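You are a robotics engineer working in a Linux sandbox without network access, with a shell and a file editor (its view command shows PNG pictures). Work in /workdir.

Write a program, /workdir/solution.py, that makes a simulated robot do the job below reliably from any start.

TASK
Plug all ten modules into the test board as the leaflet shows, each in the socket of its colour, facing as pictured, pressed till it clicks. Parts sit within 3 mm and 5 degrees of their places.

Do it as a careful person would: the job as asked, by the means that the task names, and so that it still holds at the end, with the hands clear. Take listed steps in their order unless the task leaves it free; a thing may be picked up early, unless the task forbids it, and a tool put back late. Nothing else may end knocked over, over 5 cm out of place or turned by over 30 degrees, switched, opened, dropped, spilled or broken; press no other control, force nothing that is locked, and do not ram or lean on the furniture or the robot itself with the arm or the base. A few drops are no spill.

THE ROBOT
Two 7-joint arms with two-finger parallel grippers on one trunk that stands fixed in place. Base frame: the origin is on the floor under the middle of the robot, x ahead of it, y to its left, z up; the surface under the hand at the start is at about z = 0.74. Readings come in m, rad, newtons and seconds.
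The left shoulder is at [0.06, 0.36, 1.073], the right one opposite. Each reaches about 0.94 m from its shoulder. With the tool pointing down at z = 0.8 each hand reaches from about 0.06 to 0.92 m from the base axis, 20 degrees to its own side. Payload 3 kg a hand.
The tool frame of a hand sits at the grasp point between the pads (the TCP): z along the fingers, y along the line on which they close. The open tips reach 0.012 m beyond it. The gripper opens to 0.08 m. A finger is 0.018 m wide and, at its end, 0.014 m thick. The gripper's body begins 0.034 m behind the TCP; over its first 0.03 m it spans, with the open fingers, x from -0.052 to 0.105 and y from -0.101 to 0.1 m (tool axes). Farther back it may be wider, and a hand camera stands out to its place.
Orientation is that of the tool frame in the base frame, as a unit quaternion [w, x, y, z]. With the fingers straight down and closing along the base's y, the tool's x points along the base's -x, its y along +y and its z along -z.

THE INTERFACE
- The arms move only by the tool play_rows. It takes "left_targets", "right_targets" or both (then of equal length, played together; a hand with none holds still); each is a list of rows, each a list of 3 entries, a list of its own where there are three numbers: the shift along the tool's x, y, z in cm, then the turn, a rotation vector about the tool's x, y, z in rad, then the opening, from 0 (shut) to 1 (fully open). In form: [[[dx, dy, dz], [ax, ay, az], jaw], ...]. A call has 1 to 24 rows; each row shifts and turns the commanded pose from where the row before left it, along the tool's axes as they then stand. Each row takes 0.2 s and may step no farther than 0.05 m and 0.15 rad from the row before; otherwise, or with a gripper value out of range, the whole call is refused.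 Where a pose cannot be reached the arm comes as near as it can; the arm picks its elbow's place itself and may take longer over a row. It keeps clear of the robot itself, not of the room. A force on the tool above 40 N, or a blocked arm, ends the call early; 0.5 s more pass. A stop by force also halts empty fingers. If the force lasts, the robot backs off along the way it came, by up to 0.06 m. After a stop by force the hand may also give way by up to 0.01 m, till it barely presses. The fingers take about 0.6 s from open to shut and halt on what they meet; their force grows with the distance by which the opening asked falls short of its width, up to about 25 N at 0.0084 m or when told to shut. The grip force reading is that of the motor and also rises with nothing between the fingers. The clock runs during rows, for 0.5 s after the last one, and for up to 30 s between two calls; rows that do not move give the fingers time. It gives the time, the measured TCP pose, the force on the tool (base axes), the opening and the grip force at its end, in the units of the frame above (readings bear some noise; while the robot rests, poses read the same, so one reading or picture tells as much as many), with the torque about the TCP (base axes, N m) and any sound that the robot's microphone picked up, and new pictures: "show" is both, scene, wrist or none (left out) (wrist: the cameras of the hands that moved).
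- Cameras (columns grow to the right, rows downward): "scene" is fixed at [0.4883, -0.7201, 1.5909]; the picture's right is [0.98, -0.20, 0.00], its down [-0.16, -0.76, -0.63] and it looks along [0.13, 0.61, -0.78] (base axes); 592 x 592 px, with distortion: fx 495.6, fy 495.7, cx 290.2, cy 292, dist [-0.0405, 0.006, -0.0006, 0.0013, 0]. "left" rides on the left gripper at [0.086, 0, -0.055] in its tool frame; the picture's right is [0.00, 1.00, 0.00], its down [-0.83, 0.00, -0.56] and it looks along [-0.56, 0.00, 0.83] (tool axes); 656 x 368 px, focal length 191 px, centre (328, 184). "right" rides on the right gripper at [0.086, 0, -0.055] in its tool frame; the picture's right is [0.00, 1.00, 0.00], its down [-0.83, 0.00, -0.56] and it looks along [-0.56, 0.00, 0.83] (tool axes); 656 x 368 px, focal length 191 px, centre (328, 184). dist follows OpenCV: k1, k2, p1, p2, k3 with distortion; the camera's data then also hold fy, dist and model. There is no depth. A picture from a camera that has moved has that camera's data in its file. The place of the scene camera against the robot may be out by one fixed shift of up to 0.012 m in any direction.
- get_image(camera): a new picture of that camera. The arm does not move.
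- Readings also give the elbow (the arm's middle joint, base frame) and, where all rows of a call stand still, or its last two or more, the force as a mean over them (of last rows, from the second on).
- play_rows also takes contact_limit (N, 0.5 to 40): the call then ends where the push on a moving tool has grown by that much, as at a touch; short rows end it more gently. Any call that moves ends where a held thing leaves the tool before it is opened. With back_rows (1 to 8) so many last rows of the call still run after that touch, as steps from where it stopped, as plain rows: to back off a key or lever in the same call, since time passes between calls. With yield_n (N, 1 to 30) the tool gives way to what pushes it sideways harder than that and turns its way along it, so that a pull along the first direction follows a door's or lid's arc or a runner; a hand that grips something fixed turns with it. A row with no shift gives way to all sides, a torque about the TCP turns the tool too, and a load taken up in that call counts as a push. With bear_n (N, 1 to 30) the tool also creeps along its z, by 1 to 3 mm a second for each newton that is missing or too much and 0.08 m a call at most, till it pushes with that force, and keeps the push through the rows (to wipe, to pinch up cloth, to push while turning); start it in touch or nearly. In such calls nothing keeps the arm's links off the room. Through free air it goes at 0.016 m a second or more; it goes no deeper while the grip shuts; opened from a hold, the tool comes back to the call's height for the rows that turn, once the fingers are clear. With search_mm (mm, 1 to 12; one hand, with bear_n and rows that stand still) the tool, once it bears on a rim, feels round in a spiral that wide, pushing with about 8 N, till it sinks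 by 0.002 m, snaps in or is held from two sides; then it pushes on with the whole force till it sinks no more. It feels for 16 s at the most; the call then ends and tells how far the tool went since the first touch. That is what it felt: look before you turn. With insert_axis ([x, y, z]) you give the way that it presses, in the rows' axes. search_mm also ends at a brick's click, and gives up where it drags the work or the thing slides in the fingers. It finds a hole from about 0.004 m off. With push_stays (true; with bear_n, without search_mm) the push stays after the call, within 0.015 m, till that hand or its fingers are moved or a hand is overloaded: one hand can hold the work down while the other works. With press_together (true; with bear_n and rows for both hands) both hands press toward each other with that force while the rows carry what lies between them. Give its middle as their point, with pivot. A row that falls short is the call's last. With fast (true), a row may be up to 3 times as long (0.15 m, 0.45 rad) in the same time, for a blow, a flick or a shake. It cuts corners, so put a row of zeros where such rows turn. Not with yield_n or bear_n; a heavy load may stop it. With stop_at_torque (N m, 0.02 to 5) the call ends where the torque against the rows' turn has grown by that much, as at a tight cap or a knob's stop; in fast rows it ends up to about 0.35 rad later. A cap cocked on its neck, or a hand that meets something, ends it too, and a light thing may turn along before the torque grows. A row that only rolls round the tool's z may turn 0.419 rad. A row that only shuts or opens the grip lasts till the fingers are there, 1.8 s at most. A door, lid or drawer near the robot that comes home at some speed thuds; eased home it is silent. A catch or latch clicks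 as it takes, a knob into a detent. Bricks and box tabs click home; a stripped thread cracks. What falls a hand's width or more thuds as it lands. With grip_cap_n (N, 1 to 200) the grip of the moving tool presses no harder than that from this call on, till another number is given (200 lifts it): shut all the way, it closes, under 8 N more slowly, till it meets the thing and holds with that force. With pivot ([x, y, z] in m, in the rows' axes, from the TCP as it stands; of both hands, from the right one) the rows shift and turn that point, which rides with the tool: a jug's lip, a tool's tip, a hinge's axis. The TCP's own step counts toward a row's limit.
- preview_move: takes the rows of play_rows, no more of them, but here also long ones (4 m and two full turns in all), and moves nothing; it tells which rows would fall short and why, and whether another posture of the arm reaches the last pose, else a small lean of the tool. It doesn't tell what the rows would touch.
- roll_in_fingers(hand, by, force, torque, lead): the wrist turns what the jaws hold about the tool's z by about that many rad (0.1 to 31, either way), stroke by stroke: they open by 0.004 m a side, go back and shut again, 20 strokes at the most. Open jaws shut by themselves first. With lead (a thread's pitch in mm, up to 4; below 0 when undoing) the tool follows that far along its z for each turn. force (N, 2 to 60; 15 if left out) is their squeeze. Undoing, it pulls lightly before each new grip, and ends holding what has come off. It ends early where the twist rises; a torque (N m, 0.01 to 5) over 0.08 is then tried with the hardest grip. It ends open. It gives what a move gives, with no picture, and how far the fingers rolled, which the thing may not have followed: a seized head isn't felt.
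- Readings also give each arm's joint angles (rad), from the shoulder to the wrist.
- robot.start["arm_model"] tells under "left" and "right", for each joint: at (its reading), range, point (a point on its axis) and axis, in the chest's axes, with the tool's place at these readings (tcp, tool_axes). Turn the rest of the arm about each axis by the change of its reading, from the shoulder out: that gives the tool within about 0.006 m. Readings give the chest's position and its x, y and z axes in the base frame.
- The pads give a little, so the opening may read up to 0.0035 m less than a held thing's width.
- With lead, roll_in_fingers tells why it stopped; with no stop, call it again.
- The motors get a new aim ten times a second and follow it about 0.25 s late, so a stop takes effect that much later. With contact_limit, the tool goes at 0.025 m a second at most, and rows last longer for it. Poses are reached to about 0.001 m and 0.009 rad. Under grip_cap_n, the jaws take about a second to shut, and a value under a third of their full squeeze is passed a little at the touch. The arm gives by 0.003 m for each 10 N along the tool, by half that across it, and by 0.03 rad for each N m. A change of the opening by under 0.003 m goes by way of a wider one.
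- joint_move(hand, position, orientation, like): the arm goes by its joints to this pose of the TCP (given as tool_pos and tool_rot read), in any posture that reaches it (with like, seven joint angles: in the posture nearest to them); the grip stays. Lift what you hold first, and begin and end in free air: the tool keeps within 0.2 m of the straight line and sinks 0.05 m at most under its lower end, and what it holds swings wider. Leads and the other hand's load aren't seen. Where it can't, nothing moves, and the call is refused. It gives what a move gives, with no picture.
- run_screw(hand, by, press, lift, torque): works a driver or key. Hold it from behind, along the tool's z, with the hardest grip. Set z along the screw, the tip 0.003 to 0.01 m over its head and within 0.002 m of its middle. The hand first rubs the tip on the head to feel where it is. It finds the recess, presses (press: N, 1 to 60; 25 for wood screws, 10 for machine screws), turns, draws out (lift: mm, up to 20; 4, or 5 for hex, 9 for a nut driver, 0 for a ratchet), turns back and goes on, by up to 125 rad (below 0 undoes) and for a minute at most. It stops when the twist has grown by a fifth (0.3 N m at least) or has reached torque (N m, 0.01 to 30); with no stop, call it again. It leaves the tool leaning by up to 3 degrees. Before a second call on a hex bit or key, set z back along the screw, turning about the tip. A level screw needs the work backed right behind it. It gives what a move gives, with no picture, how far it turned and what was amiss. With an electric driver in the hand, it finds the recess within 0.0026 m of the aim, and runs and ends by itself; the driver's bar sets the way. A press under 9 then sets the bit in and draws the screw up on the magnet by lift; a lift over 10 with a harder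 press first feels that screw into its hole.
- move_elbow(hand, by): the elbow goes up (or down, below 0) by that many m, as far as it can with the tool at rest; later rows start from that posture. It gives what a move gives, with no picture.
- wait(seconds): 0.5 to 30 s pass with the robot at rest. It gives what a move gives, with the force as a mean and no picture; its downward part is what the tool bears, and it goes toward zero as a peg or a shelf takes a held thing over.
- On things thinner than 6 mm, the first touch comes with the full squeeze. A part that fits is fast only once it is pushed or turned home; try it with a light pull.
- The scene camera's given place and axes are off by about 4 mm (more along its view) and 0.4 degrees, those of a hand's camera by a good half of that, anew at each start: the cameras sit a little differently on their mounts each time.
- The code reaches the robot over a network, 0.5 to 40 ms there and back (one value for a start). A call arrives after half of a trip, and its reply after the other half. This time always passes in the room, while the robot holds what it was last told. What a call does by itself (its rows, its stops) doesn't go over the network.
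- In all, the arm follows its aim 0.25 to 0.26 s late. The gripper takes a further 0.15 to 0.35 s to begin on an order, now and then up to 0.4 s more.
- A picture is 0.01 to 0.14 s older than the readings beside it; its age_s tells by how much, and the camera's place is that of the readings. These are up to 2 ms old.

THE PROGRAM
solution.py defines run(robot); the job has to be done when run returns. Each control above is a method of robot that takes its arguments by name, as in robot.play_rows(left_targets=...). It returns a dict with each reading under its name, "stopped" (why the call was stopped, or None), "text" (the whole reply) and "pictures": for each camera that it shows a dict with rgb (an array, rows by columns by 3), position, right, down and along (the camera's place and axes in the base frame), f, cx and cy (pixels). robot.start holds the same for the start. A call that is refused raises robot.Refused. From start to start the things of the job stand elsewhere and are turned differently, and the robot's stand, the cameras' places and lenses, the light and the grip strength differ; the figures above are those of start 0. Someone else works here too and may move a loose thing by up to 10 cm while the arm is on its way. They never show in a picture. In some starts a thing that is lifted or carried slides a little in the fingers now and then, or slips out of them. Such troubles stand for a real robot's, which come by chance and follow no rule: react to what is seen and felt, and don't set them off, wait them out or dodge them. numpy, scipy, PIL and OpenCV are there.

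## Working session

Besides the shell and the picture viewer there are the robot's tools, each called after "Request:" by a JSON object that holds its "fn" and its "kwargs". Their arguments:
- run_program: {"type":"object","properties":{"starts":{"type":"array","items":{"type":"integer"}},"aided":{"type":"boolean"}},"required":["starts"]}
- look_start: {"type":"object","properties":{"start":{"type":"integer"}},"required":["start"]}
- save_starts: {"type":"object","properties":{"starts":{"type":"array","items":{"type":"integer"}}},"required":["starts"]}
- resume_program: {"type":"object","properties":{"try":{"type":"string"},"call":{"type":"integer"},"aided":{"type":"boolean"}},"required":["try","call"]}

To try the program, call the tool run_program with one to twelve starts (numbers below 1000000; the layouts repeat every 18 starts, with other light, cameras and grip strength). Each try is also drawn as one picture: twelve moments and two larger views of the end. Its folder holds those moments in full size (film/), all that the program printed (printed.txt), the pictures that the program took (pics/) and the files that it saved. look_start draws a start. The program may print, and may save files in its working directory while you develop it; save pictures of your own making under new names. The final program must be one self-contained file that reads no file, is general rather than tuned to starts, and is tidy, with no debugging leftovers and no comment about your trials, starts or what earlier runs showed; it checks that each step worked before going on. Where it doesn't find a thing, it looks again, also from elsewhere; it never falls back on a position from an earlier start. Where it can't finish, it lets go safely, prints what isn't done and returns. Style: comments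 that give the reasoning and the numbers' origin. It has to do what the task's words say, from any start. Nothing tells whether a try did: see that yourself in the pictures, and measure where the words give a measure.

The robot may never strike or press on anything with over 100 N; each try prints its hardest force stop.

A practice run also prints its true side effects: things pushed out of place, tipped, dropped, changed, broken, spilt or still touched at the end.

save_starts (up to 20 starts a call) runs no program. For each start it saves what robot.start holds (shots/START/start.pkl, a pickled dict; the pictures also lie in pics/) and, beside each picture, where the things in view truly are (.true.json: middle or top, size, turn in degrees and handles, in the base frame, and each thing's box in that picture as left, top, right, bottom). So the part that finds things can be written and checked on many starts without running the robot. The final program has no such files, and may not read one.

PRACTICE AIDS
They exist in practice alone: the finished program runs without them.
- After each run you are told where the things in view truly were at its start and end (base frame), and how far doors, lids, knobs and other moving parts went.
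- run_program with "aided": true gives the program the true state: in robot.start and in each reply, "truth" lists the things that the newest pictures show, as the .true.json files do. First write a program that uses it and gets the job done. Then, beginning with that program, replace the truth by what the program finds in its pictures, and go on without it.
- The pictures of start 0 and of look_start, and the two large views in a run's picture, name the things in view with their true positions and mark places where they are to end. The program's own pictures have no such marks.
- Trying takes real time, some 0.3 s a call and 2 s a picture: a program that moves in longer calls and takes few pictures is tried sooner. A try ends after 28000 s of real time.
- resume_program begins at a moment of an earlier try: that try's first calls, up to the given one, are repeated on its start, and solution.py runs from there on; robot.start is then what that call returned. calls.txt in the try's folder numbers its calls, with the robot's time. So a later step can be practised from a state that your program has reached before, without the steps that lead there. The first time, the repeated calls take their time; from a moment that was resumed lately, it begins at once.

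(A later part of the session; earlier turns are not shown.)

```bash
cd /workdir && cat src/d_hand.py
```

```text
# ---------------------------------------------------------------------- arms

DOWN = np.diag([-1.0, 1.0, -1.0])  # the tool pointing down, its camera on the robot's side
SPAN = 0.719  # from the shoulder to the wrist of an outstretched arm
OPEN = 80  # mm
TOUCH = 3.0  # N; well over the force reading's noise, and too little to harm anything
PULL = 6  # N; a light pull, which a latch holds
PUSH = 25  # N; the stiffest latches need about this much
PRESS = 32  # N; for those that need more, yet well under the 40 at which the arm stops


class Setback(Exception):
    """A step did not go as planned; look again and plan anew."""


def attitude(yaw, lean=(0, 0, 0)):
    return turn(lean) @ turn(np.multiply.outer(yaw, Z)) @ DOWN


def lean_angle(T):
    return np.arccos(np.clip(-T[..., 2, 2], -1, 1))


def angle_between(A, B):
    """The angle of the turn that leads from one pose to the other."""
    return np.arccos(np.clip(((A[..., :3, :3] * B[..., :3, :3]).sum((-1, -2)) - 1) / 2, -1, 1))


def near_angle(angle, to):
    return (angle - to + np.pi) % (2 * np.pi) - np.pi + to


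def square_to(v, axis):
    """The direction of what is left of v square to the axis."""
    return unit(v - axis * (v * axis).sum(-1, keepdims=True))


def raised(T, by):
    return pose(T[..., :3, 3] + np.multiply.outer(by, Z), T[..., :3, :3])


def glide(stations):
    """Poses through stations (place, lean, yaw), easing at each, within the limits of a row."""
    steps = [stations[0]]
    for a, b in zip(stations, stations[1:]):
        d = b - a
        rows = max(np.linalg.norm(d[:3]) / 0.04, (np.linalg.norm(d[3:6]) + abs(d[6])) / 0.14)
        t = np.linspace(0, 1, 1 + int(np.ceil(1.5 * rows)))[1:]  # easing peaks at 1.5 times the mean
        steps += list(a + np.outer(t * t * (3 - 2 * t), d))
    steps = np.array(steps)
    return pose(steps[:, :3], attitude(steps[:, 6], steps[:, 3:6]))


class Hand:
    """One arm with its gripper and camera."""

    def __init__(self, robot, side):
        self.robot, self.side, self.reply = robot, side, robot.start
        self.sign = 1 if side == "left" else -1
        model = robot.start["arm_model"][side]
        self.shoulder = np.add(robot.start["chest position"], model["point"][0])
        self.mid_roll = np.mean(model["range"][6])
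        # Home is far enough out for the upper arm to lean forward. Where it leans back, the
        # shoulder tends to spin round and swing the elbow out toward the wall.
        self.home = pose((0.62, 0.42 * self.sign, 1.0), DOWN)
        # Calibration: how the camera really sits, the readings' offset, the colour gains.
        self.mount, self.offset, self.balance = np.eye(4), np.zeros(3), np.ones(3)
        self.opening = OPEN
        self.load = None  # the module that it holds
        self.grip = None  # the tool's pose in that module's frame
        self.clicked = False  # whether a latch has been heard

    def read(self, name):
        return np.array(self.reply[f"{self.side}_{name}"])

    @property
    def pose(self):
        rotation = Rotation.from_quat(np.roll(self.read("tool_rot"), -1))
        return pose(self.read("tool_pos") + self.offset, rotation.as_matrix())

    def empty(self):
        return self.read("gripper_width") < 2 * MM

    def look(self):
        return View(self, self.robot.get_image(camera=self.side)["pictures"][self.side])

    def wrist(self, T):
        """The wrist's place at these poses, and about how the last joint would stand.

        From the arm model: the wrist lies 207 mm up the tool and 88 mm to the shoulder's side.
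        """
        x, z = T[..., :3, 0], T[..., :3, 2]
        top = T[..., :3, 3] - 0.207 * z
        side = square_to(self.shoulder - top, z)
        roll = self.sign * np.arctan2((np.cross(x, side) * z).sum(-1), (x * side).sum(-1))
        return top + 0.088 * side, near_angle(roll, self.mid_roll)

    def strain(self, T):
        """Zero for easy poses, about one at the arm's limits, infinite beyond them.

        From the arm model: upper arm and forearm are 327 and 393 mm long, the forearm's axis dips
        by 0.21 rad more than its line, and the last joint turns 2.86 rad either way. Where the
        tool comes into line with that axis, the wrist may turn over and wedge itself.
        """
        wrist, roll = self.wrist(T)
        arm, z = wrist - self.shoulder, T[..., :3, 2]
        span = np.linalg.norm(arm, axis=-1)
        cosine = (span ** 2 + 0.393 ** 2 - 0.327 ** 2) / (2 * span * 0.393)
        dip = np.arcsin(-arm[..., 2] / span) + np.arccos(np.minimum(cosine, 1)) + 0.21
        bend = np.arctan2(-z[..., 2], (z * unit(arm * (1, 1, 0))).sum(-1)) - dip
        twist = abs(roll - self.mid_roll)
        strain = (np.clip(1 - (SPAN - span) / 0.04, 0, None) + np.clip((twist - 2.0) / 0.6, 0, None)
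                  + np.clip(abs(bend - 0.9) - 0.6, 0, None) * 3)
        beyond = (span > SPAN) | (twist > 2.8) | (bend < -0.4) | (self.sign * T[..., 1, 3] < -0.22)
        return np.where(beyond, np.inf, strain)

    def station(self, T, roll=None):
        """A pose as place, lean and yaw, with the yaw wound the way that the wrist can turn."""
        lean = unit(np.cross(-Z, T[:3, 2])) * lean_angle(T)
        flat = turn(-lean) @ T[:3, :3] @ DOWN
        wrist, likely = self.wrist(T)
        x, y, _ = wrist - self.shoulder
        wound = np.arctan2(y, x) + self.sign * (likely if roll is None else roll)
        return np.r_[T[:3, 3], lean, near_angle(np.arctan2(flat[1, 0], flat[0, 0]), wound)]

    def here(self):
        return self.station(self.pose, self.read("joint angles")[6])

    def rows(self, poses):
        poses = np.array([self.pose, *poses])
        return [[(step[:3, 3] * 100).tolist(), turn_vector(step[:3, :3]).tolist(), self.opening / OPEN]
                for step in inverse(poses[:-1]) @ poses[1:]]

    def can_follow(self, *paths):
        """Asks the robot whether the arm can follow these paths, one after the other."""
        poses = [T for path in paths
                 for T in path[np.linspace(0, len(path) - 1, 1 + 24 // len(paths))[1:].astype(int)]]
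        try:
            reply = self.robot.preview_move(**{self.side + "_targets": self.rows(poses)})
        except self.robot.Refused:
            return False
        return "every row is in reach" in reply["text"]

    def play(self, poses=(), rest=3, **options):
        """Runs through the poses, then rests for some rows. Tells why it stopped, if it did."""
        rows = self.rows(poses) + [[[0, 0, 0], [0, 0, 0], self.opening / OPEN]] * rest
        for first in range(0, len(rows), 24):
            self.reply = self.robot.play_rows(**{self.side + "_targets": rows[first:first + 24]}, **options)
            self.clicked |= "snap" in self.reply["text"]
            if self.load and self.empty():
                raise Setback(f"the {self.load.kind.name} module has left the fingers")
            if self.reply["stopped"]:
                return self.reply["stopped"]
        return None

    def set_opening(self, mm):
        self.opening = mm
        self.play()

    def feel_to(self, goal, limit=TOUCH):
        """Goes slowly and straight to the goal. Tells whether it got there without a touch."""
        start, end = self.here(), self.station(goal)
        end[6] = near_angle(end[6], start[6])
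        return not self.play(glide([start, end]), contact_limit=limit)

    def settle(self, goal):
        """Feels its way to the goal, or to a touch. Tells how far off it has stayed.

        The arm stops up to 2 mm beside its aim; further moves take that out.
        """
        for _ in range(4):
            off = np.linalg.norm(self.pose[:3, 3] - goal[:3, 3])
            if off < 0.6 * MM and angle_between(self.pose, goal) < 0.45 * DEG or not self.feel_to(goal):
                break
        return np.linalg.norm(self.pose[:3, 3] - goal[:3, 3])

    def push_in(self, search):
        """Feels so many mm round for a hole below and pushes into it. Tells whether it clicked."""
        self.clicked = False
        self.play(rest=8, bear_n=PUSH, search_mm=search, insert_axis=(-self.pose[2, :3]).tolist())
        self.bear(PRESS, until_click=True)
        self.bear(0)
        return self.clicked

    def pull_out(self):
        self.bear(-PRESS)
        self.bear(0)

    def bear(self, force, until_click=False):
        """Brings the downward push to this force in small steps.

        The arm gives by 0.7 mm a newton, and by a third of that outward. Unless this is taken
        back, half of the push goes sideways and tilts or jams the pin. It goes 9 mm at most.
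        """
        start = self.pose[:3, 3]
        slant = Z + 0.3 * unit((start - self.shoulder) * (1, 1, 0))
        for _ in range(14):
            felt = self.read("contact_force")
            if abs(felt[2] - force) < 2 or abs(self.pose[2, 3] - start[2]) > 9 * MM or until_click and self.clicked:
                break
            step = slant * np.clip(0.6 * (felt[2] - force), -4, 4) + 0.3 * felt * (1, 1, 0)
            self.play([pose(step * MM) @ self.pose], rest=2)

    def straighten(self, beyond):
        """Unwinds a shoulder or forearm that has spun by more than that; else it runs into its limits.

        The tool swings on the way, so it first goes up and back from the leaflet. It ends at home.
        """
        joints = self.read("joint angles")
        if abs(joints[[2, 4]]).max() > beyond or joints[5] < 0:
            start = self.here()
            self.play(glide([start, np.r_[min(start[0], self.home[0, 3]), start[1], self.home[2, 3], start[3:]]]))
            with contextlib.suppress(self.robot.Refused):
                self.reply = self.robot.joint_move(hand=self.side, position=self.home[:3, 3].tolist(),
                                                   orientation=[0, 0, 1, 0], like=[0, 0.1, 0, 2.1, 0, 0.9, 0])
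```

```bash
cd /workdir && cat src/f_job.py
```

```text
# -------------------------------------------------------------------- the job

# Where a survey's camera goes (x, y to the hand's own side, yaw in degrees), 230 mm over the
# table. It looks ahead and down, so the last three look back on what the others see from afar.
SURVEY = [(0.42, 0.40, 0), (0.42, 0.13, 0), (0.71, 0.13, 0), (0.71, 0.40, 0),
          (0.87, 0.40, 180), (0.87, 0.13, 180), (0.60, 0.27, 180)]
CLOSE = 0.145  # from here a pixel is 0.76 mm, and the hand still clears the modules


class Stuck(Exception):
    """The job cannot be finished."""


class Job:
    """Takes one step at a time, each chosen from what is known then and checked afterwards."""

    def __init__(self, robot):
        self.hands = [Hand(robot, side) for side in ("left", "right")]
        self.bench = Bench()
        self.planner = Planner(self.bench, self.hands)
        self.out = list(self.hands)  # the hands that are not at home
        self.leads = []  # places where a module was last known to be
        self.doubted = None  # the last such place, if nothing has been picked up since
        self.redone = []  # sockets whose modules have been taken out again
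        self.surveys = 0  # since all modules were last accounted for, with the first
        self.misses = 0  # failed insertions in a row

    # Moving

    def park(self, but=None):
        for hand in [hand for hand in self.out if hand is not but]:
            self.travel(hand, [hand.home])
            hand.straighten(0.4)
            self.out.remove(hand)

    def turn_to(self, hand):
        """One hand works at a time; the other waits at home."""
        self.park(but=hand)
        self.out = [hand]

    def travel(self, hand, goals, relief=None):
        """Takes the hand above the first of the goals that it can get to, and gives that goal."""
        relief = relief or self.bench.relief()
        for goal in goals:
            path = route(hand, relief, hand.here(), goal)
            if path is not None and hand.can_follow(np.array([*path, goal])):
                if hand.play(path):
                    raise Setback(f"the {hand.side} arm was stopped on its way")
                return goal
        raise Setback(f"the {hand.side} arm finds no way")

    def rise(self, hand):
        hand.feel_to(aloft(hand, hand.pose, CRUISE - 10 * MM), PULL)

    # Looking

    def look_at(self, place, count, earlier=(), hand=None, distance=CLOSE):
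        """So many views of a place, each from another side."""
        if hand is None:  # in the middle either hand will do, so the one that is out stays
            hand = max(self.hands, key=lambda hand: hand.sign * place[1] + 0.1 * (hand in self.out))
        self.turn_to(hand)
        views, relief = list(earlier), self.bench.relief()
        for _ in range(count):
            self.travel(hand, self.planner.viewpoints(hand, relief, place, views, distance), relief)
            views.append(hand.look())
        return views

    def survey(self):
        """Looks over the whole table. Each further survey looks from other places."""
        bench, views = self.bench, []
        if self.surveys == 6:
            raise Stuck("not everything could be found")
        self.surveys += 1
        if self.surveys > 2:  # a module that was mistaken for another hides the one that is missing
            bench.modules = bench.plugged()
        for hand in self.hands:
            self.turn_to(hand)
            hand.opening, first = OPEN, len(views)
            for x, y, yaw in SURVEY:
                dx, dy, twist = DICE.uniform(-1, 1, 3) * (0.04, 0.06, 35) * (self.surveys > 1)
                R = attitude((yaw + twist) * DEG)
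                place = np.array([x - abs(dx), y * hand.sign + dy, TABLE + 0.23])
                with contextlib.suppress(Setback):
                    self.travel(hand, [pose(place - R @ LENS[:3, 3], R)])
                    views.append(hand.look())
            if len(views) == first:
                raise Setback(f"the {hand.side} arm could not look round")
            hand.balance = white_balance(views[first:])
        if not bench.shows(views):
            bench.find_fixtures(views)
            close = [view for hand in self.hands[::-1]
                     for view in self.look_at(bench.board[:3, 3] + 20 * MM * Z, 4, hand=hand, distance=0.16)]
            bench.calibrate(views + close, self.hands)
            bench.find_fixtures(views + close)
            if not bench.shows(views):
                bench.fixtures = []
                raise Setback("the board or a holder was not made out")
        self.explore(views)

    def explore(self, views):
        """Looks closely at whatever in these views has the colours of a missing module."""
        bench = self.bench
        if not bench.missing():
            return
        # The paints left out are too much like steel, shadow or the board's print.
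        paints = {paint for kind in bench.missing() for paint in kind.paints} - {"pin", "metal", "stripe", "gold"}
        spots = list(unexplained([bench.sight(view) for view in views], paints, bench.region))
        wanted = sum(len(bench.vacant(kind)) - len(bench.loose(kind)) for kind in bench.missing())
        known = len(bench.modules)
        for spot in sorted(spots[:wanted], key=lambda spot: -spot[1]) + spots[wanted:wanted + 2 + 2 * self.surveys]:
            if bench.missing() and all(np.hypot(*(m.middle - spot)[:2]) > 15 * MM for m in bench.modules[known:]):
                with contextlib.suppress(Setback):
                    self.recognise(self.look_at(spot, 3), spot, KINDS)

    def weigh(self, kind, sights, spot):
        """The evidence for this kind at the spot, with kind and pose. One that is not missing needs more."""
        matcher = Matcher(kind, sights)
        T = matcher.find(spot)
        return matcher.merit(T) * (1 if kind in self.bench.missing() else 0.6), kind, T

    def recognise(self, views, spot, kinds, expected=None):
        """Adds the module that these views show at the spot to the bench, and gives it, or None.

        An expected module lends its facing if the views leave that in doubt.
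        """
        bench, module = self.bench, None
        for _ in range(3):  # a neighbour may be found first; once known, it is left out
            sights = [bench.sight(view, spot) for view in views]
            merit, kind, T = max((self.weigh(kind, sights, spot) for kind in kinds), key=lambda entry: entry[0])
            middle = carry(T, kind.middle[None])[0]
            if merit < 230 or bench.knows(middle):
                break
            T, sure = Matcher(kind, sights).facing(T)
            like = apart(kind, T @ QUARTERS, expected.pose) if expected else np.inf
            if not sure and np.min(like) < 10 * MM:
                T, sure = fit_edges(sights, kind.shape, T @ QUARTERS[like.argmin()], FREE), expected.sure
            else:
                while not sure and len(views) < 5 and T[2, 2] > 0.7:  # lying, it is turned over first
                    views = self.look_at(middle, 1, views)
                    T, sure = Matcher(kind, [bench.sight(view, middle) for view in views]).facing(T)
            module = Module(kind, bench.rest(kind, T), sure)
            bench.modules.append(module)
            if np.hypot(*(middle - spot)[:2]) < 20 * MM or expected or not bench.missing():
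                break
        return module

    def follow_lead(self, spot):
        views = self.look_at(spot, 3)
        self.recognise(views, spot, KINDS)
        self.explore(views)

    def confirm(self, hand, module):
        """Looks whether someone has moved the module. A closer look at its place overrules this."""
        if self.doubted is None or np.linalg.norm(module.middle - self.doubted) > 3 * MM:
            sight = self.bench.sight(hand.look(), module.middle, module, margin=3)
            if not Matcher(module.kind, [sight]).confirms(module.pose):
                self.doubt(module, "is not where it was")

    def doubt(self, module, why):
        self.bench.modules.remove(module)
        self.leads.append(module.middle)
        self.doubted = module.middle
        raise Setback(f"the {module.kind.name} module {why}")

    # Handling

    def pick(self, plan):
        """Grips the module and lifts it."""
        hand, module = plan.hand, plan.module
        goal = module.pose @ plan.grip
        # The fingers come down along the faces that they grip, from 10 mm over the module.
        up = square_to(Z, goal[:3, 1])
        gap = carry(module.pose, module.kind.hull)[:, 2].max() - carry(goal, finger_points(0, OPEN))[:, 2].min()
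        hover = pose(up * (gap + 10 * MM) / up[2]) @ goal
        hand.opening = plan.opening
        self.travel(hand, [hover])
        hand.settle(hover)
        self.confirm(hand, module)
        if hand.settle(goal) < 3.5 * MM:  # the tips may brush what the module lies on
            hand.set_opening(0)
        slack = 3.5 if square(plan.grip) else 0.8 * plan.width  # mm; the pads give by that much
        if hand.opening or abs(hand.read("gripper_width") / MM - plan.width) > slack:
            self.planner.failed.append(goal)
            hand.set_opening(plan.opening)
            hand.feel_to(hover, PULL)
            self.doubt(module, "could not be gripped")
        self.bench.modules.remove(module)
        missed = (inverse(goal) @ hand.pose)[:3, 3] * (1, 0, 1)  # along y the fingers centre it
        hand.load, hand.grip, self.doubted = module, plan.grip @ pose(missed), None
        if self.bench.in_socket(module):  # it has gone in askew, and the latch holds it
            hand.pull_out()
        if not hand.feel_to(raised(hand.pose, 12 * MM), PULL):
            self.planner.failed.append(goal)
            self.let_go(hand)
            self.bench.modules.append(module)
            self.doubt(module, "is caught")

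    def bring(self, hand, places, gap):
        """Holds the module so far over the first of the places that it can, and gives that place."""
        place = self.travel(hand, [T @ hand.grip for T in places]) @ inverse(hand.grip)
        hand.settle(raised(place, gap) @ hand.grip)
        return place

    def let_go(self, hand):
        hand.load = None
        hand.set_opening(float(hand.read("gripper_width")) / MM + RELEASE)
        hand.feel_to(raised(hand.pose, 35 * MM), PULL)

    def put_down(self, hand):
        """Puts the module down on the open mat, and looks how it has come to rest."""
        module = hand.load
        module.pose = self.bring(hand, self.planner.berths(hand), 15 * MM)
        hand.settle(raised(module.pose, 3 * MM) @ hand.grip)
        for depth in np.arange(2.5, -6, -0.7):  # short steps end gently
            if not hand.feel_to(raised(module.pose, depth * MM) @ hand.grip, 1.5):
                break
        self.let_go(hand)
        self.leads.append(module.middle)
        hand.opening = OPEN
        found = self.recognise(self.look_at(module.middle, 3), module.middle, [module.kind], module)
        if found:
            found.moved, found.judged = True, found.pose[2, 2] > 0.99
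            self.leads.pop()

    def plug(self, hand, socket):
        """Presses the held module into the socket till it clicks."""
        module, seat = hand.load, self.bench.seat(socket)
        on_rim = raised(seat, RIM - SEAT) @ hand.grip
        for search in (4, 8):  # mm; the wider search is for a module that has slid in the fingers
            self.bring(hand, [seat], RIM - SEAT + 10 * MM)
            hand.settle(raised(on_rim, 1.5 * MM))
            if hand.pose[2, 3] - on_rim[2, 3] > 6 * MM:
                raise Setback(f"the {module.kind.name} module hangs too low in the fingers")
            if hand.push_in(search):
                self.let_go(hand)
                module.pose, module.socket, self.misses = seat, socket, 0
                self.bench.modules.append(module)
                print(f"{module.kind.name} module plugged")
                return
            hand.pull_out()
        # The pin fits one way only, so a facing that was in doubt is now taken to be another.
        if not module.sure:
            hand.grip = QUARTERS[1 if np.ptp(module.kind.body[1, :2]) == 0 else 2] @ hand.grip
        module.sure = False
        self.misses += 1
        raise Setback(f"the {module.kind.name} module did not go in")

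    # Deciding

    def carry_out(self, plans):
        """Does the best of the plans that the arm can follow. Tells whether there was one."""
        relief = self.bench.relief()
        for plan in sorted(plans, key=lambda plan: plan.cost)[:10]:
            hand, goals = plan.hand, [plan.module.pose @ plan.grip]
            self.turn_to(hand)
            goals += [self.bench.seat(plan.socket) @ plan.grip] if plan.socket else []
            starts = [hand.here(), hand.station(goals[0])]
            paths = [route(hand, relief, start, goal) for start, goal in zip(starts, goals)]
            if all(path is not None for path in paths) and hand.can_follow(
                    *(np.array([*path, goal]) for path, goal in zip(paths, goals))):
                self.pick(plan)
                self.plug(hand, plan.socket) if plan.socket else self.put_down(hand)
                return True
        return False

    def move(self, module):
        """Takes the module to the open mat. Tells whether there was a way."""
        return self.carry_out(self.planner.move_plans(module)) or self.carry_out(self.planner.pinch_plans(module))

    def clear_round(self, place, but):
        """Moves a loose module away from near the place. Tells whether one could be moved."""
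        near = [m for m in self.bench.loose()
                if m is not but and not m.moved and np.linalg.norm(m.middle - place) < 0.13]
        return any(self.move(module) for module in sorted(near, key=lambda m: np.linalg.norm(m.middle - place)))

    def judge(self, module):
        """Moves a module now if it could not be plugged in one go when its turn comes.

        Later the plugged modules, which stand higher than the loose ones, may be in the way.
        """
        module.judged, kind = True, module.kind
        filled = [(earlier, socket) for earlier in KINDS[:KINDS.index(kind) + 1] for socket in earlier.sockets]
        if not self.planner.plug_plans(module, kind.sockets, filled):
            self.move(module)

    def plug_next(self, kind):
        """Plugs a module of this kind, or makes that easier."""
        modules, sockets = self.bench.loose(kind), self.bench.vacant(kind)
        if self.carry_out([plan for module in modules for plan in self.planner.plug_plans(module, sockets)]):
            return
        for module in modules:
            if (module.moved and self.clear_round(self.bench.seat(sockets[0])[:3, 3], module)
                    or self.move(module) or self.clear_round(module.middle, module)):
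                return
        self.doubt(modules[0], "cannot be got at")

    def inspect(self):
        """Looks at both halves of the board, and then closely at whatever seems to sit badly.

        Such a module counts as loose again, so that it is plugged anew, but only once.
        """
        halves = carry(self.bench.board, np.array([(-50, 0, 35), (50, 0, 35)]) * MM)
        views = [view for half in halves for view in self.look_at(half, 3)]
        for module in self.bench.plugged():
            if self.misfit(module, views) > 0.55 and self.misfit(module, self.look_at(module.middle, 4)) > 0.8:
                if module.socket in self.redone:
                    raise Stuck(f"the {module.kind.name} module does not sit right")
                self.redone.append(module.socket)
                self.doubt(module, "does not sit in its socket")

    def misfit(self, module, views):
        return misfit([self.bench.sight(view, module.middle, module, 3) for view in views], module.kind, module.pose)

    def step(self):
        """Does the next thing that is due. Tells whether the job is done."""
        bench = self.bench
        holding = [hand for hand in self.hands if hand.load]
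        due = [kind for kind in KINDS if bench.vacant(kind)]
        unjudged = [m for m in bench.loose() if not m.judged and bench.vacant(m.kind)]
        if not bench.missing():
            self.surveys = 1
        if holding:
            self.put_down(holding[0])
        elif self.leads:
            self.follow_lead(self.leads.pop())
        elif self.misses > 2:  # the board may have been moved
            self.misses = 0
            self.survey()
        elif not bench.fixtures or bench.missing() and (self.surveys < 2 or not bench.loose(due[0])):
            self.survey()
        elif unjudged:
            self.judge(unjudged[0])
        elif due:
            self.plug_next(due[0])
        else:
            self.inspect()
            return True
        return False

    def recover(self):
        """After a setback, notes where a module was lost and gets the hands off the table."""
        for hand in self.out:
            if hand.load and hand.empty():
                hand.load = None
                self.leads.append(np.r_[hand.pose[:2, 3], TABLE + 18 * MM])
            self.rise(hand)
            if not hand.load:
                hand.set_opening(OPEN)
            hand.straighten(1.2)

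    def work(self):
        setbacks, shaken = collections.Counter(), False
        for _ in range(150):  # a job without setbacks takes up to 40 steps
            try:
                if shaken:
                    shaken = False
                    self.recover()
                if self.step():
                    return
            except Setback as why:
                print(f"setback: {why}")
                shaken, key = True, (str(why), len(self.bench.plugged()))
                setbacks[key] += 1
                if setbacks[key] == 8:
                    raise Stuck(why) from None
        raise Stuck("too many setbacks")

    def leave(self):
        """Lets go of anything still held, as low as can be, and takes the hands home."""
        for hand in self.hands:
            if hand.load:
                with contextlib.suppress(Setback):
                    hand.feel_to(raised(hand.pose, TABLE - hand.pose[2, 3]))
                self.let_go(hand)
        with contextlib.suppress(Setback):
            self.park()


def run(robot):
    job = Job(robot)
    try:
        job.work()
        print("all ten modules are plugged")
    except (Stuck, robot.Refused) as why:
        left = [kind.name for kind in KINDS for _ in job.bench.vacant(kind)]
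        print(f"not finished ({why}); not plugged: {', '.join(left) or 'none'}")
    job.leave()
```

```bash
cd /workdir && cat src/c_vision.py
```

```text
# ------------------------------------------------------------------ pictures
# A colour is taken as a tone: log brightness, log red/green and log blue/green, after the light
# and the camera's cast have been taken out by the mat's colour. Most paints have two looks, lit
# and shaded; black and blue have a third, where they mirror the green board. Each was measured
# on pictures of the parts: its share, its middle tone, and its spread in brightness, in
# saturation and in hue.

MAT_RGB = np.array([60, 75, 100])
PAINTS = {
    "mat": [(.9, 4.44, -.18, .25, .13, .055, .018), (.1, 4.0, -.17, .23, .35, .07, .025)],
    "grey": [(.9, 4.5, -.03, .04, .13, .02, .015), (.1, 4.0, -.05, .07, .3, .05, .018)],
    "steel": [(.5, 4.65, -.03, .02, .25, .02, .025), (.5, 4.15, -.11, .01, .28, .05, .09)],
    "green": [(.8, 4.44, -.45, -.27, .17, .18, .025), (.2, 4.1, -.67, -.31, .33, .35, .15)],
    "pocket": [(1, 4.05, -.04, .04, .4, .025, .015)],
    "hole": [(.5, 3.25, -.05, .06, .42, .04, .035), (.5, 3.5, -.3, .1, .5, .55, .55)],
    "pin": [(.4, 4.9, .02, -.08, .28, .03, .018), (.6, 3.85, -.08, .09, .42, .15, .09)],
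    "black": [(.4, 3.8, -.01, .04, .34, .04, .02), (.4, 3.3, -.09, .17, .38, .13, .05),
              (.2, 3.4, -.3, 0, .27, .14, .07)],
    "white": [(.9, 5.1, .01, -.03, .27, .02, .026), (.1, 4.4, -.03, -.02, .33, .05, .05)],
    "stripe": [(1, 4.7, 0, 0, .3, .03, .025)],
    "blue": [(.3, 4.45, -.42, .5, .28, .12, .04), (.5, 3.6, -.64, .75, .32, .23, .12),
             (.2, 3.9, -.95, .45, .33, .2, .13)],
    "teal": [(.7, 4.43, -.98, -.03, .27, .24, .02), (.3, 3.7, -1.1, .08, .26, .29, .1)],
    "metal": [(.3, 5.15, 0, .01, .18, .02, .015), (.7, 4.27, -.1, .15, .26, .11, .026)],
    "beige": [(.6, 4.9, .2, -.21, .2, .04, .016), (.4, 4.55, .16, -.17, .4, .08, .04)],
    "purple": [(.6, 4.44, .47, .77, .27, .17, .035), (.4, 3.75, .44, 1, .28, .3, .14)],
    "gold": [(1, 4.75, .12, -.39, .36, .14, .05)],
    "yellow": [(1, 4.42, .21, -.98, .33, .25, .04)],
    "red": [(1, 4.0, 1.02, -.25, .36, .14, .25)],
}
SURE = 3.0  # no pixel counts for more than this, as log odds
ODD = -1.0  # log likelihood of a colour that belongs to nothing known


def white_balance(views):
    """Gains that give the mat, which fills most of these views, its standard colour."""
    logs = np.log(np.reshape([view.rgb[:200:4, ::4] for view in views], (-1, 3)) + 1.0)
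    tints = logs - logs.mean(1, keepdims=True)
    mat = np.linalg.norm(tints - np.median(tints, 0), axis=1) < 0.1
    return MAT_RGB / np.exp(np.median(logs[mat].mean(1)) + np.median(tints[mat], 0))


def sample(image, uv, method=cv2.INTER_LINEAR):
    """The image's values at the pixels uv; zero outside."""
    shape = uv.shape[:-1] + image.shape[2:]
    if not uv.size:
        return np.zeros(shape)
    return cv2.remap(image, np.float32(uv).reshape(len(uv), -1, 2), None, method).reshape(shape)


def blurred(image, sigma):
    return cv2.GaussianBlur(image, (0, 0), sigma)


def round_brush(radius):
    return np.uint8(np.hypot(*np.ogrid[-radius:radius + 1, -radius:radius + 1]) < radius + 0.3)


def grown(mask, pixels):
    return cv2.dilate(mask.astype(np.uint8), round_brush(pixels)) > 0


class View:
    """A picture of a hand's camera. Its pose follows that hand's calibration."""

    def __init__(self, hand, picture):
        self.hand, self.rgb, self.focal = hand, picture["rgb"], picture["f"]
        self.centre = np.float32([picture["cx"], picture["cy"]]) - 0.5
        axes = np.stack([picture[name] for name in ("right", "down", "along")], 1)
        self.told = pose(picture["position"], Rotation.from_matrix(axes).as_matrix())
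        self.width = round(float(hand.read("gripper_width")) / MM)

    @property
    def pose(self):
        return pose(self.hand.offset) @ self.told @ self.hand.mount

    @property
    def tool(self):
        return pose(self.hand.offset) @ self.told @ inverse(LENS)

    @property
    def eye(self):
        return self.pose[:3, 3]

    def image(self):
        return blurred(self.rgb.astype(np.float32), 0.5)

    @functools.lru_cache(5)
    def tones(self):
        # Mat, holders and board are about equally bright, so a wide median tells the light.
        image = self.image() * np.float32(self.hand.balance)
        light = cv2.medianBlur(np.uint8(np.clip(image[::4, ::4].mean(2), 30, 200)), 27)
        light = cv2.resize(blurred(np.float32(light), 3), image.shape[1::-1])
        logs = np.log(image * (float(MAT_RGB.mean()) / light[..., None]) + 8)
        return logs @ np.float32([[1 / 3, 1, 0], [1 / 3, -1, -1], [1 / 3, 0, 1]])

    @functools.lru_cache(24)
    def likelihood(self, paint):
        """Each pixel's log likelihood under a paint; heavy-tailed, for print and highlights."""
        looks = []
        for share, *numbers in PAINTS[paint]:
            middle, spreads = np.float32(numbers).reshape(2, 3)
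            a, b = unit(middle[1:] + [-0.02, 0.025])  # greys take their tint from the mat
            off = (self.tones() - middle) @ np.float32([[1, 0, 0], [0, a, b], [0, b, -a]] / spreads)
            looks.append(np.log(share / spreads.prod()) - 4 * np.log1p(np.einsum("...i,...i", off, off) / 5))
        return np.max(looks, 0)

    def pixels(self, local):
        """Pixels of points in the camera's frame; those behind it land far outside."""
        return self.focal * local[..., :2] / np.maximum(local[..., 2:], 1 * MM) + self.centre

    def project(self, points):
        return self.pixels(carry(inverse(self.pose), points))

    def ground(self):
        """For each pixel, where its ray meets the table; far off if it never does."""
        uv = np.stack(np.meshgrid(*map(np.arange, self.rgb.shape[1::-1])), -1)
        rays = np.dstack([(uv - self.centre) / self.focal, np.ones(uv.shape[:2])]) @ self.pose[:3, :3].T
        return self.eye + rays * (TABLE - self.eye[2]) / np.minimum(rays[..., 2:], -0.01)

    def stencil(self, solids, T):
        """The pixels that these solids cover at the pose T."""
        mask = np.zeros(self.rgb.shape[:2], np.uint8)
        to_camera = inverse(self.pose) @ T
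        for solid in solids:
            local = carry(to_camera, solid.corners)
            front = local[:, 2] > 5 * MM
            a, b = local[front, None], local[~front]  # what lies behind the lens is cut off
            cuts = a + (b - a) * (5 * MM - a[..., 2:]) / (b - a)[..., 2:]
            if front.any():
                uv = self.pixels(np.vstack([local[front], cuts.reshape(-1, 3)]))
                cv2.fillConvexPoly(mask, cv2.convexHull(np.int32(uv * 16)), 1, shift=4)
        return mask > 0


class Sight:
    """A view read against what is known: fixtures lie behind, other things blank out pixels.

    Both are given as pairs of shape and pose.
    """

    def __init__(self, view, fixtures=(), others=(), margin=7):
        self.view, self.fixtures, self.likelihood = view, fixtures, view.likelihood
        fingers = hand_shape(view.width, view.width).solids[3:]
        blank = grown(view.stencil(fingers, view.tool), margin)
        blank[322:] = blank[:2] = blank[:, :2] = blank[:, -2:] = True  # the gripper's body, the rim
        for shape, T in others:
            blank |= grown(view.stencil(shape.solids, T), 2)
        self.shown = np.float32(~blank)

    def image(self):
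        return self.view.image()

    def backdrop(self):
        """How likely each pixel is if it shows the mat or the fixture that lies there."""
        best = self.likelihood("mat")
        for shape, T in self.fixtures:
            for paint in dict.fromkeys(solid.paint for solid in shape.solids):
                mask = self.view.stencil([s for s in shape.solids if s.paint == paint], T)
                if mask.any():
                    best = np.where(grown(mask, 2), np.maximum(best, self.likelihood(paint)), best)
                    if paint in ("grey", "steel", "green"):  # a plate hides what lies under it
                        best = np.where(grown(~mask, 2), best, self.likelihood(paint))
        return best

    def odds(self, *paints):
        """Log odds, for each pixel, that it shows one of these paints and not the backdrop."""
        best = np.max([self.likelihood(paint) for paint in paints], 0)
        return np.clip(best - np.maximum(self.backdrop, ODD), -SURE, SURE) * self.shown

    def grain(self):
        """How sharp an edge each pixel lies on (0 to 1), as cosine and sine of twice its angle."""
        gx, gy = (cv2.Sobel(self.view.tones(), -1, *d, scale=1 / 8) for d in ((1, 0), (0, 1)))
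        xx, xy, yy = ((a * b).sum(-1) for a, b in ((gx, gx), (gx, gy), (gy, gy)))
        return np.stack([yy - xx, -2 * xy], -1) * (self.shown / (xx + yy + 0.08 ** 2))[..., None]


# --------------------------------------------------------------- edge fitting

def edge_offsets(sight, shape, T, reach):
    """Looks for a picture edge within reach (pixels) across each visible edge point.

    Gives the points' indices, their normals in the picture, the offsets and their weights.
    """
    view = sight.view
    index = shape.outline((inverse(T) @ view.pose)[:3, 3])
    index = index[sample(sight.shown, view.project(carry(T, shape.points[index]))) > 0.99]
    points = carry(T, shape.points[index])
    uv = view.project(points)
    along = unit(view.project(points + 0.1 * MM * shape.tangents[index] @ T[:3, :3].T) - uv)
    across = along[:, ::-1] * [1, -1]
    steps = np.arange(-reach - 1, reach + 1.01, 0.5)
    lines = uv[:, None] + across[:, None] * steps[:, None]
    profile = np.mean([sample(sight.image, lines + a * along[:, None], cv2.INTER_CUBIC)
                       for a in (-1, 0, 1)], 0)
    slope = np.linalg.norm(profile[:, 2:] - profile[:, :-2], axis=2)
    before, here, after, steps = slope[:, :-2], slope[:, 1:-1], slope[:, 2:], steps[2:-2]
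    peaks = here * (here > before) * (here >= after)
    k = np.argmax(peaks * np.exp(-0.5 * (steps / (0.6 * reach)) ** 2), 1)
    before, here, after = (a[np.arange(len(k)), k] for a in (before, peaks, after))
    offset = steps[k] + 0.25 * (before - after) / np.minimum(before - 2 * here + after, -1e-6)
    contrast = here / (profile.mean((1, 2)) + 30)
    return index, across, np.where(here > 0, offset, 0), contrast ** 2 / (contrast ** 2 + 0.15 ** 2)


FLAT, FREE = (1, 1, 0, 0, 0, 1), (1, 1, 1, 1, 1, 1)  # shifts along and turns about x, y, z


def fit_edges(sights, shape, T, freedom, reaches=(3, 2, 1.5), hands=()):
    """Moves T till the shape's edges lie on those in the pictures (robust Gauss-Newton).

    With hands, their cameras' mounts and their offsets are fitted too.
    """
    prior = np.r_[np.repeat([10 * MM, 0.2], 3) * freedom,
                  np.tile(np.repeat([3 * MM, 0.01, 0.4 * MM], 3), len(hands))]
    for reach in reaches:
        rows = []
        for sight in sights:
            view = sight.view
            index, across, offset, weight = edge_offsets(sight, shape, T, reach)
            to_camera = inverse(view.pose) @ T
            local = carry(to_camera, shape.points[index])
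            depth = local[:, 2:]
            pull = np.c_[across, -(across * local[:, :2] / depth).sum(1)] * view.focal / depth
            own = pull @ to_camera[:3, :3]
            camera = -np.c_[pull, np.cross(local, pull), pull @ view.pose[:3, :3].T]
            rows.append(np.hstack([own, np.cross(shape.points[index], own)]
                                  + [camera * (hand is view.hand) for hand in hands]
                                  + [np.c_[offset, weight]]))
        rows = np.vstack(rows)
        A, offset, weight = rows[:, :-2] * prior, rows[:, -2], rows[:, -1]
        x = np.zeros(len(prior))
        for _ in range(6):
            w = weight / (1 + ((offset - A @ x) / (reach / 4)) ** 2)
            x = np.linalg.solve(A.T @ (A * w[:, None]) + np.eye(len(x)), A.T @ (w * offset))
        x = (x * prior).reshape(-1, 3)
        T = T @ pose(x[0], turn(x[1]))
        for hand, (shift, twist, offset) in zip(hands, x[2:].reshape(-1, 3, 3)):
            hand.mount, hand.offset = hand.mount @ pose(shift, turn(twist)), hand.offset + offset
    return T


def edge_support(sights, shape, T):
    """From 0 to 1, how well the pictures show the shape's edges at this pose."""
    _, _, offset, weight = map(np.concatenate, zip(*(edge_offsets(s, shape, T, 2) for s in sights)))
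    return (weight * np.exp(-0.5 * (offset / 0.6) ** 2)).sum() / (len(weight) + 1)


# ------------------------------------------------------- finding the fixtures

CELL = 4 * MM
GRID = np.stack(np.meshgrid(np.arange(0.2, 1.1, CELL), np.arange(-0.72, 0.72, CELL), [TABLE],
                            indexing="ij"), -1)[:, :, 0]


def from_above(sights, images, height):
    """The sights' images laid on the grid at that height and averaged; near views count most."""
    points, total, weights = GRID + height * Z, 0, 0.05
    for sight, image in zip(sights, images):
        uv = sight.view.project(points)
        nearness = (0.25 / np.linalg.norm(points - sight.view.eye, axis=-1)) ** 3
        weight = sample(sight.shown, uv) * nearness
        total, weights = total + sample(image, uv) * weight, weights + weight
    return np.float32(total / weights)


def in_rectangle(points, T, xs, ys):
    """Whether points lie over a rectangle that is given in mm in the frame T."""
    x, y, _ = np.moveaxis(carry(inverse(T), points), -1, 0) / MM
    return (xs[0] < x) & (x < xs[1]) & (ys[0] < y) & (y < ys[1])


def covered(shape, T):
    """The grid's cells under a shape that stands on the table."""
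    return in_rectangle(GRID, T, *np.stack([shape.corners.min(0), shape.corners.max(0)], 1)[:2] / MM)


def best_placing(scores, pattern, yaws):
    """The pose on the table at which a pattern of weighted rectangles gathers the most score."""
    steps = np.arange(-70, 71) * CELL
    cells = np.stack(np.meshgrid(steps, steps, [0], indexing="ij"), -1)[:, :, 0]
    found = []
    for yaw in yaws:
        R = turn(yaw * Z)
        kernel = sum(weight * in_rectangle(cells, pose(rotation=R), xs, ys) for weight, xs, ys in pattern)
        sums = cv2.filter2D(scores, -1, np.float32(kernel), borderType=cv2.BORDER_CONSTANT)
        found.append((sums.max(), pose(GRID.reshape(-1, 3)[sums.argmax()], R)))
    return max(found, key=lambda pair: pair[0])[1]


def find_plate(sights, scores, shape, solid):
    """The pose of a flat shape, from a map of the paint of one of its solids."""
    w, d = solid.corners.max(0)[:2] / MM
    pattern = [(2, (-w, w), (-d, d)), (-1, (-w - 12, w + 12), (-d - 12, d + 12))]
    rough = best_placing(scores, pattern, np.arange(0, 180, 3) * DEG)
    quarters = range(4) if abs(w - d) < 5 else (0, 2)
    fits = [fit_edges(sights, shape, rough @ pose(rotation=turn(Z * k * np.pi / 2)), FLAT, (6, 4, 3, 2))
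            for k in quarters]
    return max(fits, key=lambda T: edge_support(sights, shape, T))


def find_leaflet(sights):
    """The leaflet's pose, by its lower edge: paper behind it, mat before it and to its sides."""
    paper = from_above(sights, [np.clip(ODD + 5 - s.backdrop, -SURE, SURE) for s in sights], 0)
    pattern = [(2, (-215, 215), (0, 24)), (-1, (-255, 255), (-24, 24))]
    rough = best_placing(paper, pattern, np.arange(-130, -50, 1.5) * DEG)
    return fit_edges(sights, LEAFLET, rough, FLAT, (8, 6, 4, 3, 2))


def find_mat(sights):
    """The grid's cells within the mat's outline."""
    blue = from_above(sights, [s.likelihood("mat") - ODD - 4 for s in sights], 0) > 0.5
    labels, _ = ndimage.label(ndimage.binary_opening(blue, iterations=3))
    cells = np.argwhere(labels == 1 + np.bincount(labels.ravel(), minlength=2)[1:].argmax())
    mask = np.zeros(blue.shape, np.uint8)
    return cv2.fillConvexPoly(mask, cv2.convexHull(np.int32(cells[:, ::-1])), 1) > 0


# -------------------------------------------------------- finding the modules

SIDES = spread(400)  # a module's looks are tabled for these directions, 10 degrees apart
QUARTERS = pose(rotation=turn(np.outer(np.arange(4) * np.pi / 2, Z)))
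CUBE = Rotation.create_group("O").as_matrix()  # a boxy thing is easily mistaken by these turns
DICE = np.random.default_rng(0)


def appearance(kind, eye, count):
    """What an eye sees of a module: surface points with their paints and the area that they
    stand for (mm2), then edge points with their tangents and the length that they stand for."""
    shape = kind.shape
    along = unit(kind.middle - eye)
    right = unit(np.cross(along, np.eye(3)[abs(along).argmin()]))
    axes = np.array([right, np.cross(along, right)])
    flat = (shape.corners - eye) @ axes.T / ((shape.corners - eye) @ along)[:, None]
    even = np.outer(np.arange(3 * count), (0.75488, 0.56984)) % 1  # fills a square evenly
    rays = along + (flat.min(0) + even * np.ptp(flat, axis=0)) @ axes
    entries = shape.entries(eye[None], rays)
    hits = np.nonzero(np.isfinite(entries.min(1)))[0]
    area = len(hits) / len(rays) * np.prod(np.ptp(flat, axis=0) * np.linalg.norm(kind.middle - eye) / MM)
    hits, rim = np.resize(hits, count), shape.outline(eye)
    edges = rim[np.linspace(0, len(rim) - 1, count).astype(int)]
    paints = np.array([kind.paints.index(solid.paint) for solid in shape.solids])
    return [np.float32(a) for a in (eye + rays[hits] * entries[hits].min(1)[:, None],
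                                    paints[entries[hits].argmin(1)], area,
                                    shape.points[edges], shape.tangents[edges], len(rim))]


@functools.lru_cache(None)
def appearances(kind):
    rows = [appearance(kind, kind.middle + 0.145 * side, 100) for side in SIDES]
    return [np.array(column) for column in zip(*rows)]


class Matcher:
    """Scores poses of one kind of module against some sights.

    A pose earns the log odds of the paints over the area that it covers, and a bonus for each
    stretch of its edges that lies on an edge in the picture.
    """

    def __init__(self, kind, sights):
        self.kind, self.sights = kind, sights
        self.odds = [np.vstack([sight.odds(paint) for paint in kind.paints]) for sight in sights]
        self.soften(0.5)

    def soften(self, pixels):
        self.maps = [(blurred(odds, pixels), blurred(sight.grain, pixels))
                     for odds, sight in zip(self.odds, self.sights)]

    def terms(self, T, exact=False):
        """For each sight and pose: colour score, edge score and the area covered."""
        terms = []
        for sight, (odds, grain) in zip(self.sights, self.maps):
            to_camera = np.float32(inverse(sight.view.pose) @ T)
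            eyes = -np.einsum("ni,nij->nj", to_camera[:, :3, 3], to_camera[:, :3, :3])
            if exact:
                looks = map(np.array, zip(*(appearance(self.kind, eye, 1000) for eye in eyes)))
            else:
                side = ((eyes - self.kind.middle) @ SIDES.T).argmax(1)
                looks = (column[side] for column in appearances(self.kind))
            faces, paints, area, edges, tangents, length = looks
            uv = sight.view.pixels(carry(to_camera, faces))
            uv[..., 1] = np.clip(uv[..., 1], 0, len(grain) - 1) + paints * len(grain)
            local = carry(to_camera, edges)
            tangents = tangents @ np.swapaxes(to_camera[:, :3, :3], 1, 2)
            du, dv = (tangents[..., k] * local[..., 2] - local[..., k] * tangents[..., 2] for k in (0, 1))
            seen = sample(grain, sight.view.pixels(local))
            fit = (seen[..., 0] * (du * du - dv * dv) + seen[..., 1] * 2 * du * dv) / (du * du + dv * dv + 1e-12)
            terms.append([area * sample(odds, uv).mean(1), 4 * length * fit.mean(1), area])
        return np.array(terms)

    def score(self, T, exact=False):
        sunk = np.maximum(TABLE - 2 * MM - carry(T, self.kind.hull)[..., 2].min(-1), 0)
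        return self.terms(T, exact)[:, :2].sum(1).mean(0) - 50 * sunk / MM

    def about(self, shift, rotation):
        """A move of the module that turns it about its middle."""
        return pose(self.kind.middle + shift - rotation @ self.kind.middle, rotation)

    def climb(self, T, steps):
        """Improves each pose by trying random moves and taking the mean of the best ones."""
        for step in steps:
            moves = DICE.normal(size=(len(T), 10, 6)) * step * np.repeat([MM, 0.07], 3)
            moves = np.concatenate([moves, -moves], 1)
            tries = T[:, None] @ self.about(moves[..., :3], turn(moves[..., 3:].reshape(-1, 3)).reshape(-1, 20, 3, 3))
            best = np.argsort(self.score(tries.reshape(-1, 4, 4)).reshape(-1, 20), axis=1)[:, -4:]
            move = np.take_along_axis(moves, best[..., None], 1).mean(1)
            T = T @ self.about(move[:, :3], turn(move[:, 3:]))
        return T

    def best(self, T, count):
        """The best of these poses, leaving out those that are much like a better one."""
        T, kept = T[np.argsort(-self.score(T))], []
        while len(T) and len(kept) < count:
            kept.append(T[0])
            T = T[apart(self.kind, T, T[0]) > 4 * MM]
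        return np.array(kept)

    def guesses(self, near):
        """Rough poses: standing at every place about near, and lying anyhow at the likeliest."""
        steps = np.arange(-24, 25, 4) * MM
        heights = TABLE + self.kind.middle[2] + np.array([-8, 0, 6, 16]) * MM
        points = np.stack(np.meshgrid(steps + near[0], steps + near[1], heights), -1).reshape(-1, 3)
        votes = 0
        for sight in self.sights:
            size = 7 * MM * sight.view.focal / np.linalg.norm(sight.view.eye - near)
            votes += sample(blurred(sight.odds(*self.kind.paints), size), sight.view.project(points))
        points = points[np.argsort(-votes)]
        yaws = turn(np.outer(np.arange(16) * np.pi / 8, Z))
        turns = np.concatenate([(yaws[:4, None] @ CUBE).reshape(-1, 3, 3),
                                Rotation.random(200, DICE).as_matrix()])
        return np.concatenate([pose(places[:, None] - R @ self.kind.middle, R).reshape(-1, 4, 4)
                               for places, R in ((points[:200], yaws), (points[:60:5], turns))])

    def search(self, near):
        """The module's likeliest pose near a place, whichever way it lies."""
        self.soften(2.0)
        T = self.best(self.climb(self.best(self.guesses(near), 40), (3, 3, 2.5, 2, 1.5, 1.5)), 2)
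        self.soften(1.2)
        T = (T[:, None] @ self.about(0, CUBE)).reshape(-1, 4, 4)
        T = self.climb(T, (2.5, 2, 2, 1.5, 1.5, 1, 1))
        self.soften(0.5)
        T = self.best(self.climb(self.best(T, 10), (1, 1, 0.7, 0.7, 0.5, 0.5)), 4)
        T = np.array([fit_edges(self.sights, self.kind.shape, one, FREE, (2, 1.5)) for one in T])
        return T[self.score(T, True).argmax()]

    def middle(self, T):
        return carry(T, self.kind.middle[None])[0]

    def find(self, near):
        """As search; a likely module found well beside the place is searched for again round there."""
        T = self.search(near)
        if np.hypot(*(self.middle(T) - near)[:2]) > 10 * MM and self.score(T[None])[0] > 300:
            return self.search(self.middle(T))
        return T

    def colours(self, T):
        """For each sight, the mean log odds of the paints: over 1 if it is there, else under -1."""
        colour, _, area = self.terms(T[None], True)[..., 0].T
        return colour / area

    def merit(self, T):
        """How strongly the sights speak for the module at this pose.

        Glare and shadow can have its colours and print its edges, but neither has both. A true
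        module earns over 260, and over twice as much as any other kind does in its place.
        """
        colours, support = self.colours(T), edge_support(self.sights, self.kind.shape, T)
        plausible = colours.mean() > 0.15 and colours.min() > -0.6 and support > 0.3
        return self.score(T[None], True)[0] * support * plausible

    def confirms(self, T):
        """Whether a loose module is still at this pose. Then its edges lie within 3 pixels."""
        seen = fit_edges(self.sights, self.kind.shape, T, FREE)
        middles = np.array([self.middle(T), self.middle(seen)])
        off = max(np.linalg.norm(np.diff(sight.view.project(middles), axis=0)) for sight in self.sights)
        return off < 3 and self.colours(seen).mean() > 0.2 and edge_support(self.sights, self.kind.shape, seen) > 0.35

    def dot_contrast(self, T):
        """How much the beige module's dot stands out from the white patch at its place."""
        steps = np.arange(-6, 6.1, 0.5)
        x, y = (a.ravel() for a in np.meshgrid(steps, steps))
        patch = carry(T, np.stack([x, y, np.full_like(x, 22.1)], 1) * MM)
        shading = np.stack([x ** 0, x, y, x * x, x * y, y * y], 1)
        total = 0
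        for sight in self.sights:
            uv = sight.view.project(patch)
            if unit(sight.view.eye - patch[0]) @ T[:3, 2] > 0.4 and sample(sight.shown, uv).min() > 0.99:
                grey = np.log(sample(sight.image, uv).mean(1) + 8)
                rest = grey - shading @ np.linalg.lstsq(shading, grey)[0]
                total += (rest[np.hypot(x, y + 2.6) < 1.5] ** 2).sum()
        return total

    def facing(self, T):
        """T, turned about the module's own z as fits best, and whether that is beyond doubt."""
        T = T @ QUARTERS
        if self.kind.name == "beige":
            scores = np.array([self.dot_contrast(one) for one in T])
            return T[scores.argmax()], scores.max() > 3 * np.sort(scores)[-2] + 0.01
        T = np.array([fit_edges(self.sights, self.kind.shape, one, FREE, (2, 1.5)) for one in T])
        scores = self.score(T, True)
        return T[scores.argmax()], scores.max() > np.sort(scores)[-2] + 70


def apart(kind, A, B):
    """How far a module's corners lie apart between two poses, at the most."""
    return np.linalg.norm(carry(A, kind.hull) - carry(B, kind.hull), axis=-1).max(-1)


def misfit(sights, kind, seat):
    """How much of the allowed 3 mm and 5 degrees a module is seen to be off its seat."""
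    seen = fit_edges(sights, kind.shape, seat, FREE, (4, 3, 2, 1.5))
    if edge_support(sights, kind.shape, seen) < 0.35:
        return np.inf
    off = inverse(seat) @ seen
    return max(np.arccos(min(off[2, 2], 1)) / (5 * DEG),
               np.linalg.norm(carry(off, kind.middle[None]) - kind.middle) / (3 * MM))


def unexplained(sights, paints, region):
    """Places in the region, strongest first, where these paints show with nothing known there."""
    evidence, inside = [], np.float32(grown(region, 6))
    for sight in sights:
        cells = (sight.view.ground() - GRID[0, 0])[..., 1::-1] / CELL
        evidence.append(np.clip(sight.odds(*paints), -0.3, None) * sample(inside, cells))
    votes = np.max([blurred(from_above(sights, evidence, height * MM), 1.5) for height in (10, 25)], 0)
    peaks = (votes == ndimage.maximum_filter(votes, 11)) & (votes > 0.35) & region
    return GRID[peaks][np.argsort(-votes[peaks])] + 18 * MM * Z
```

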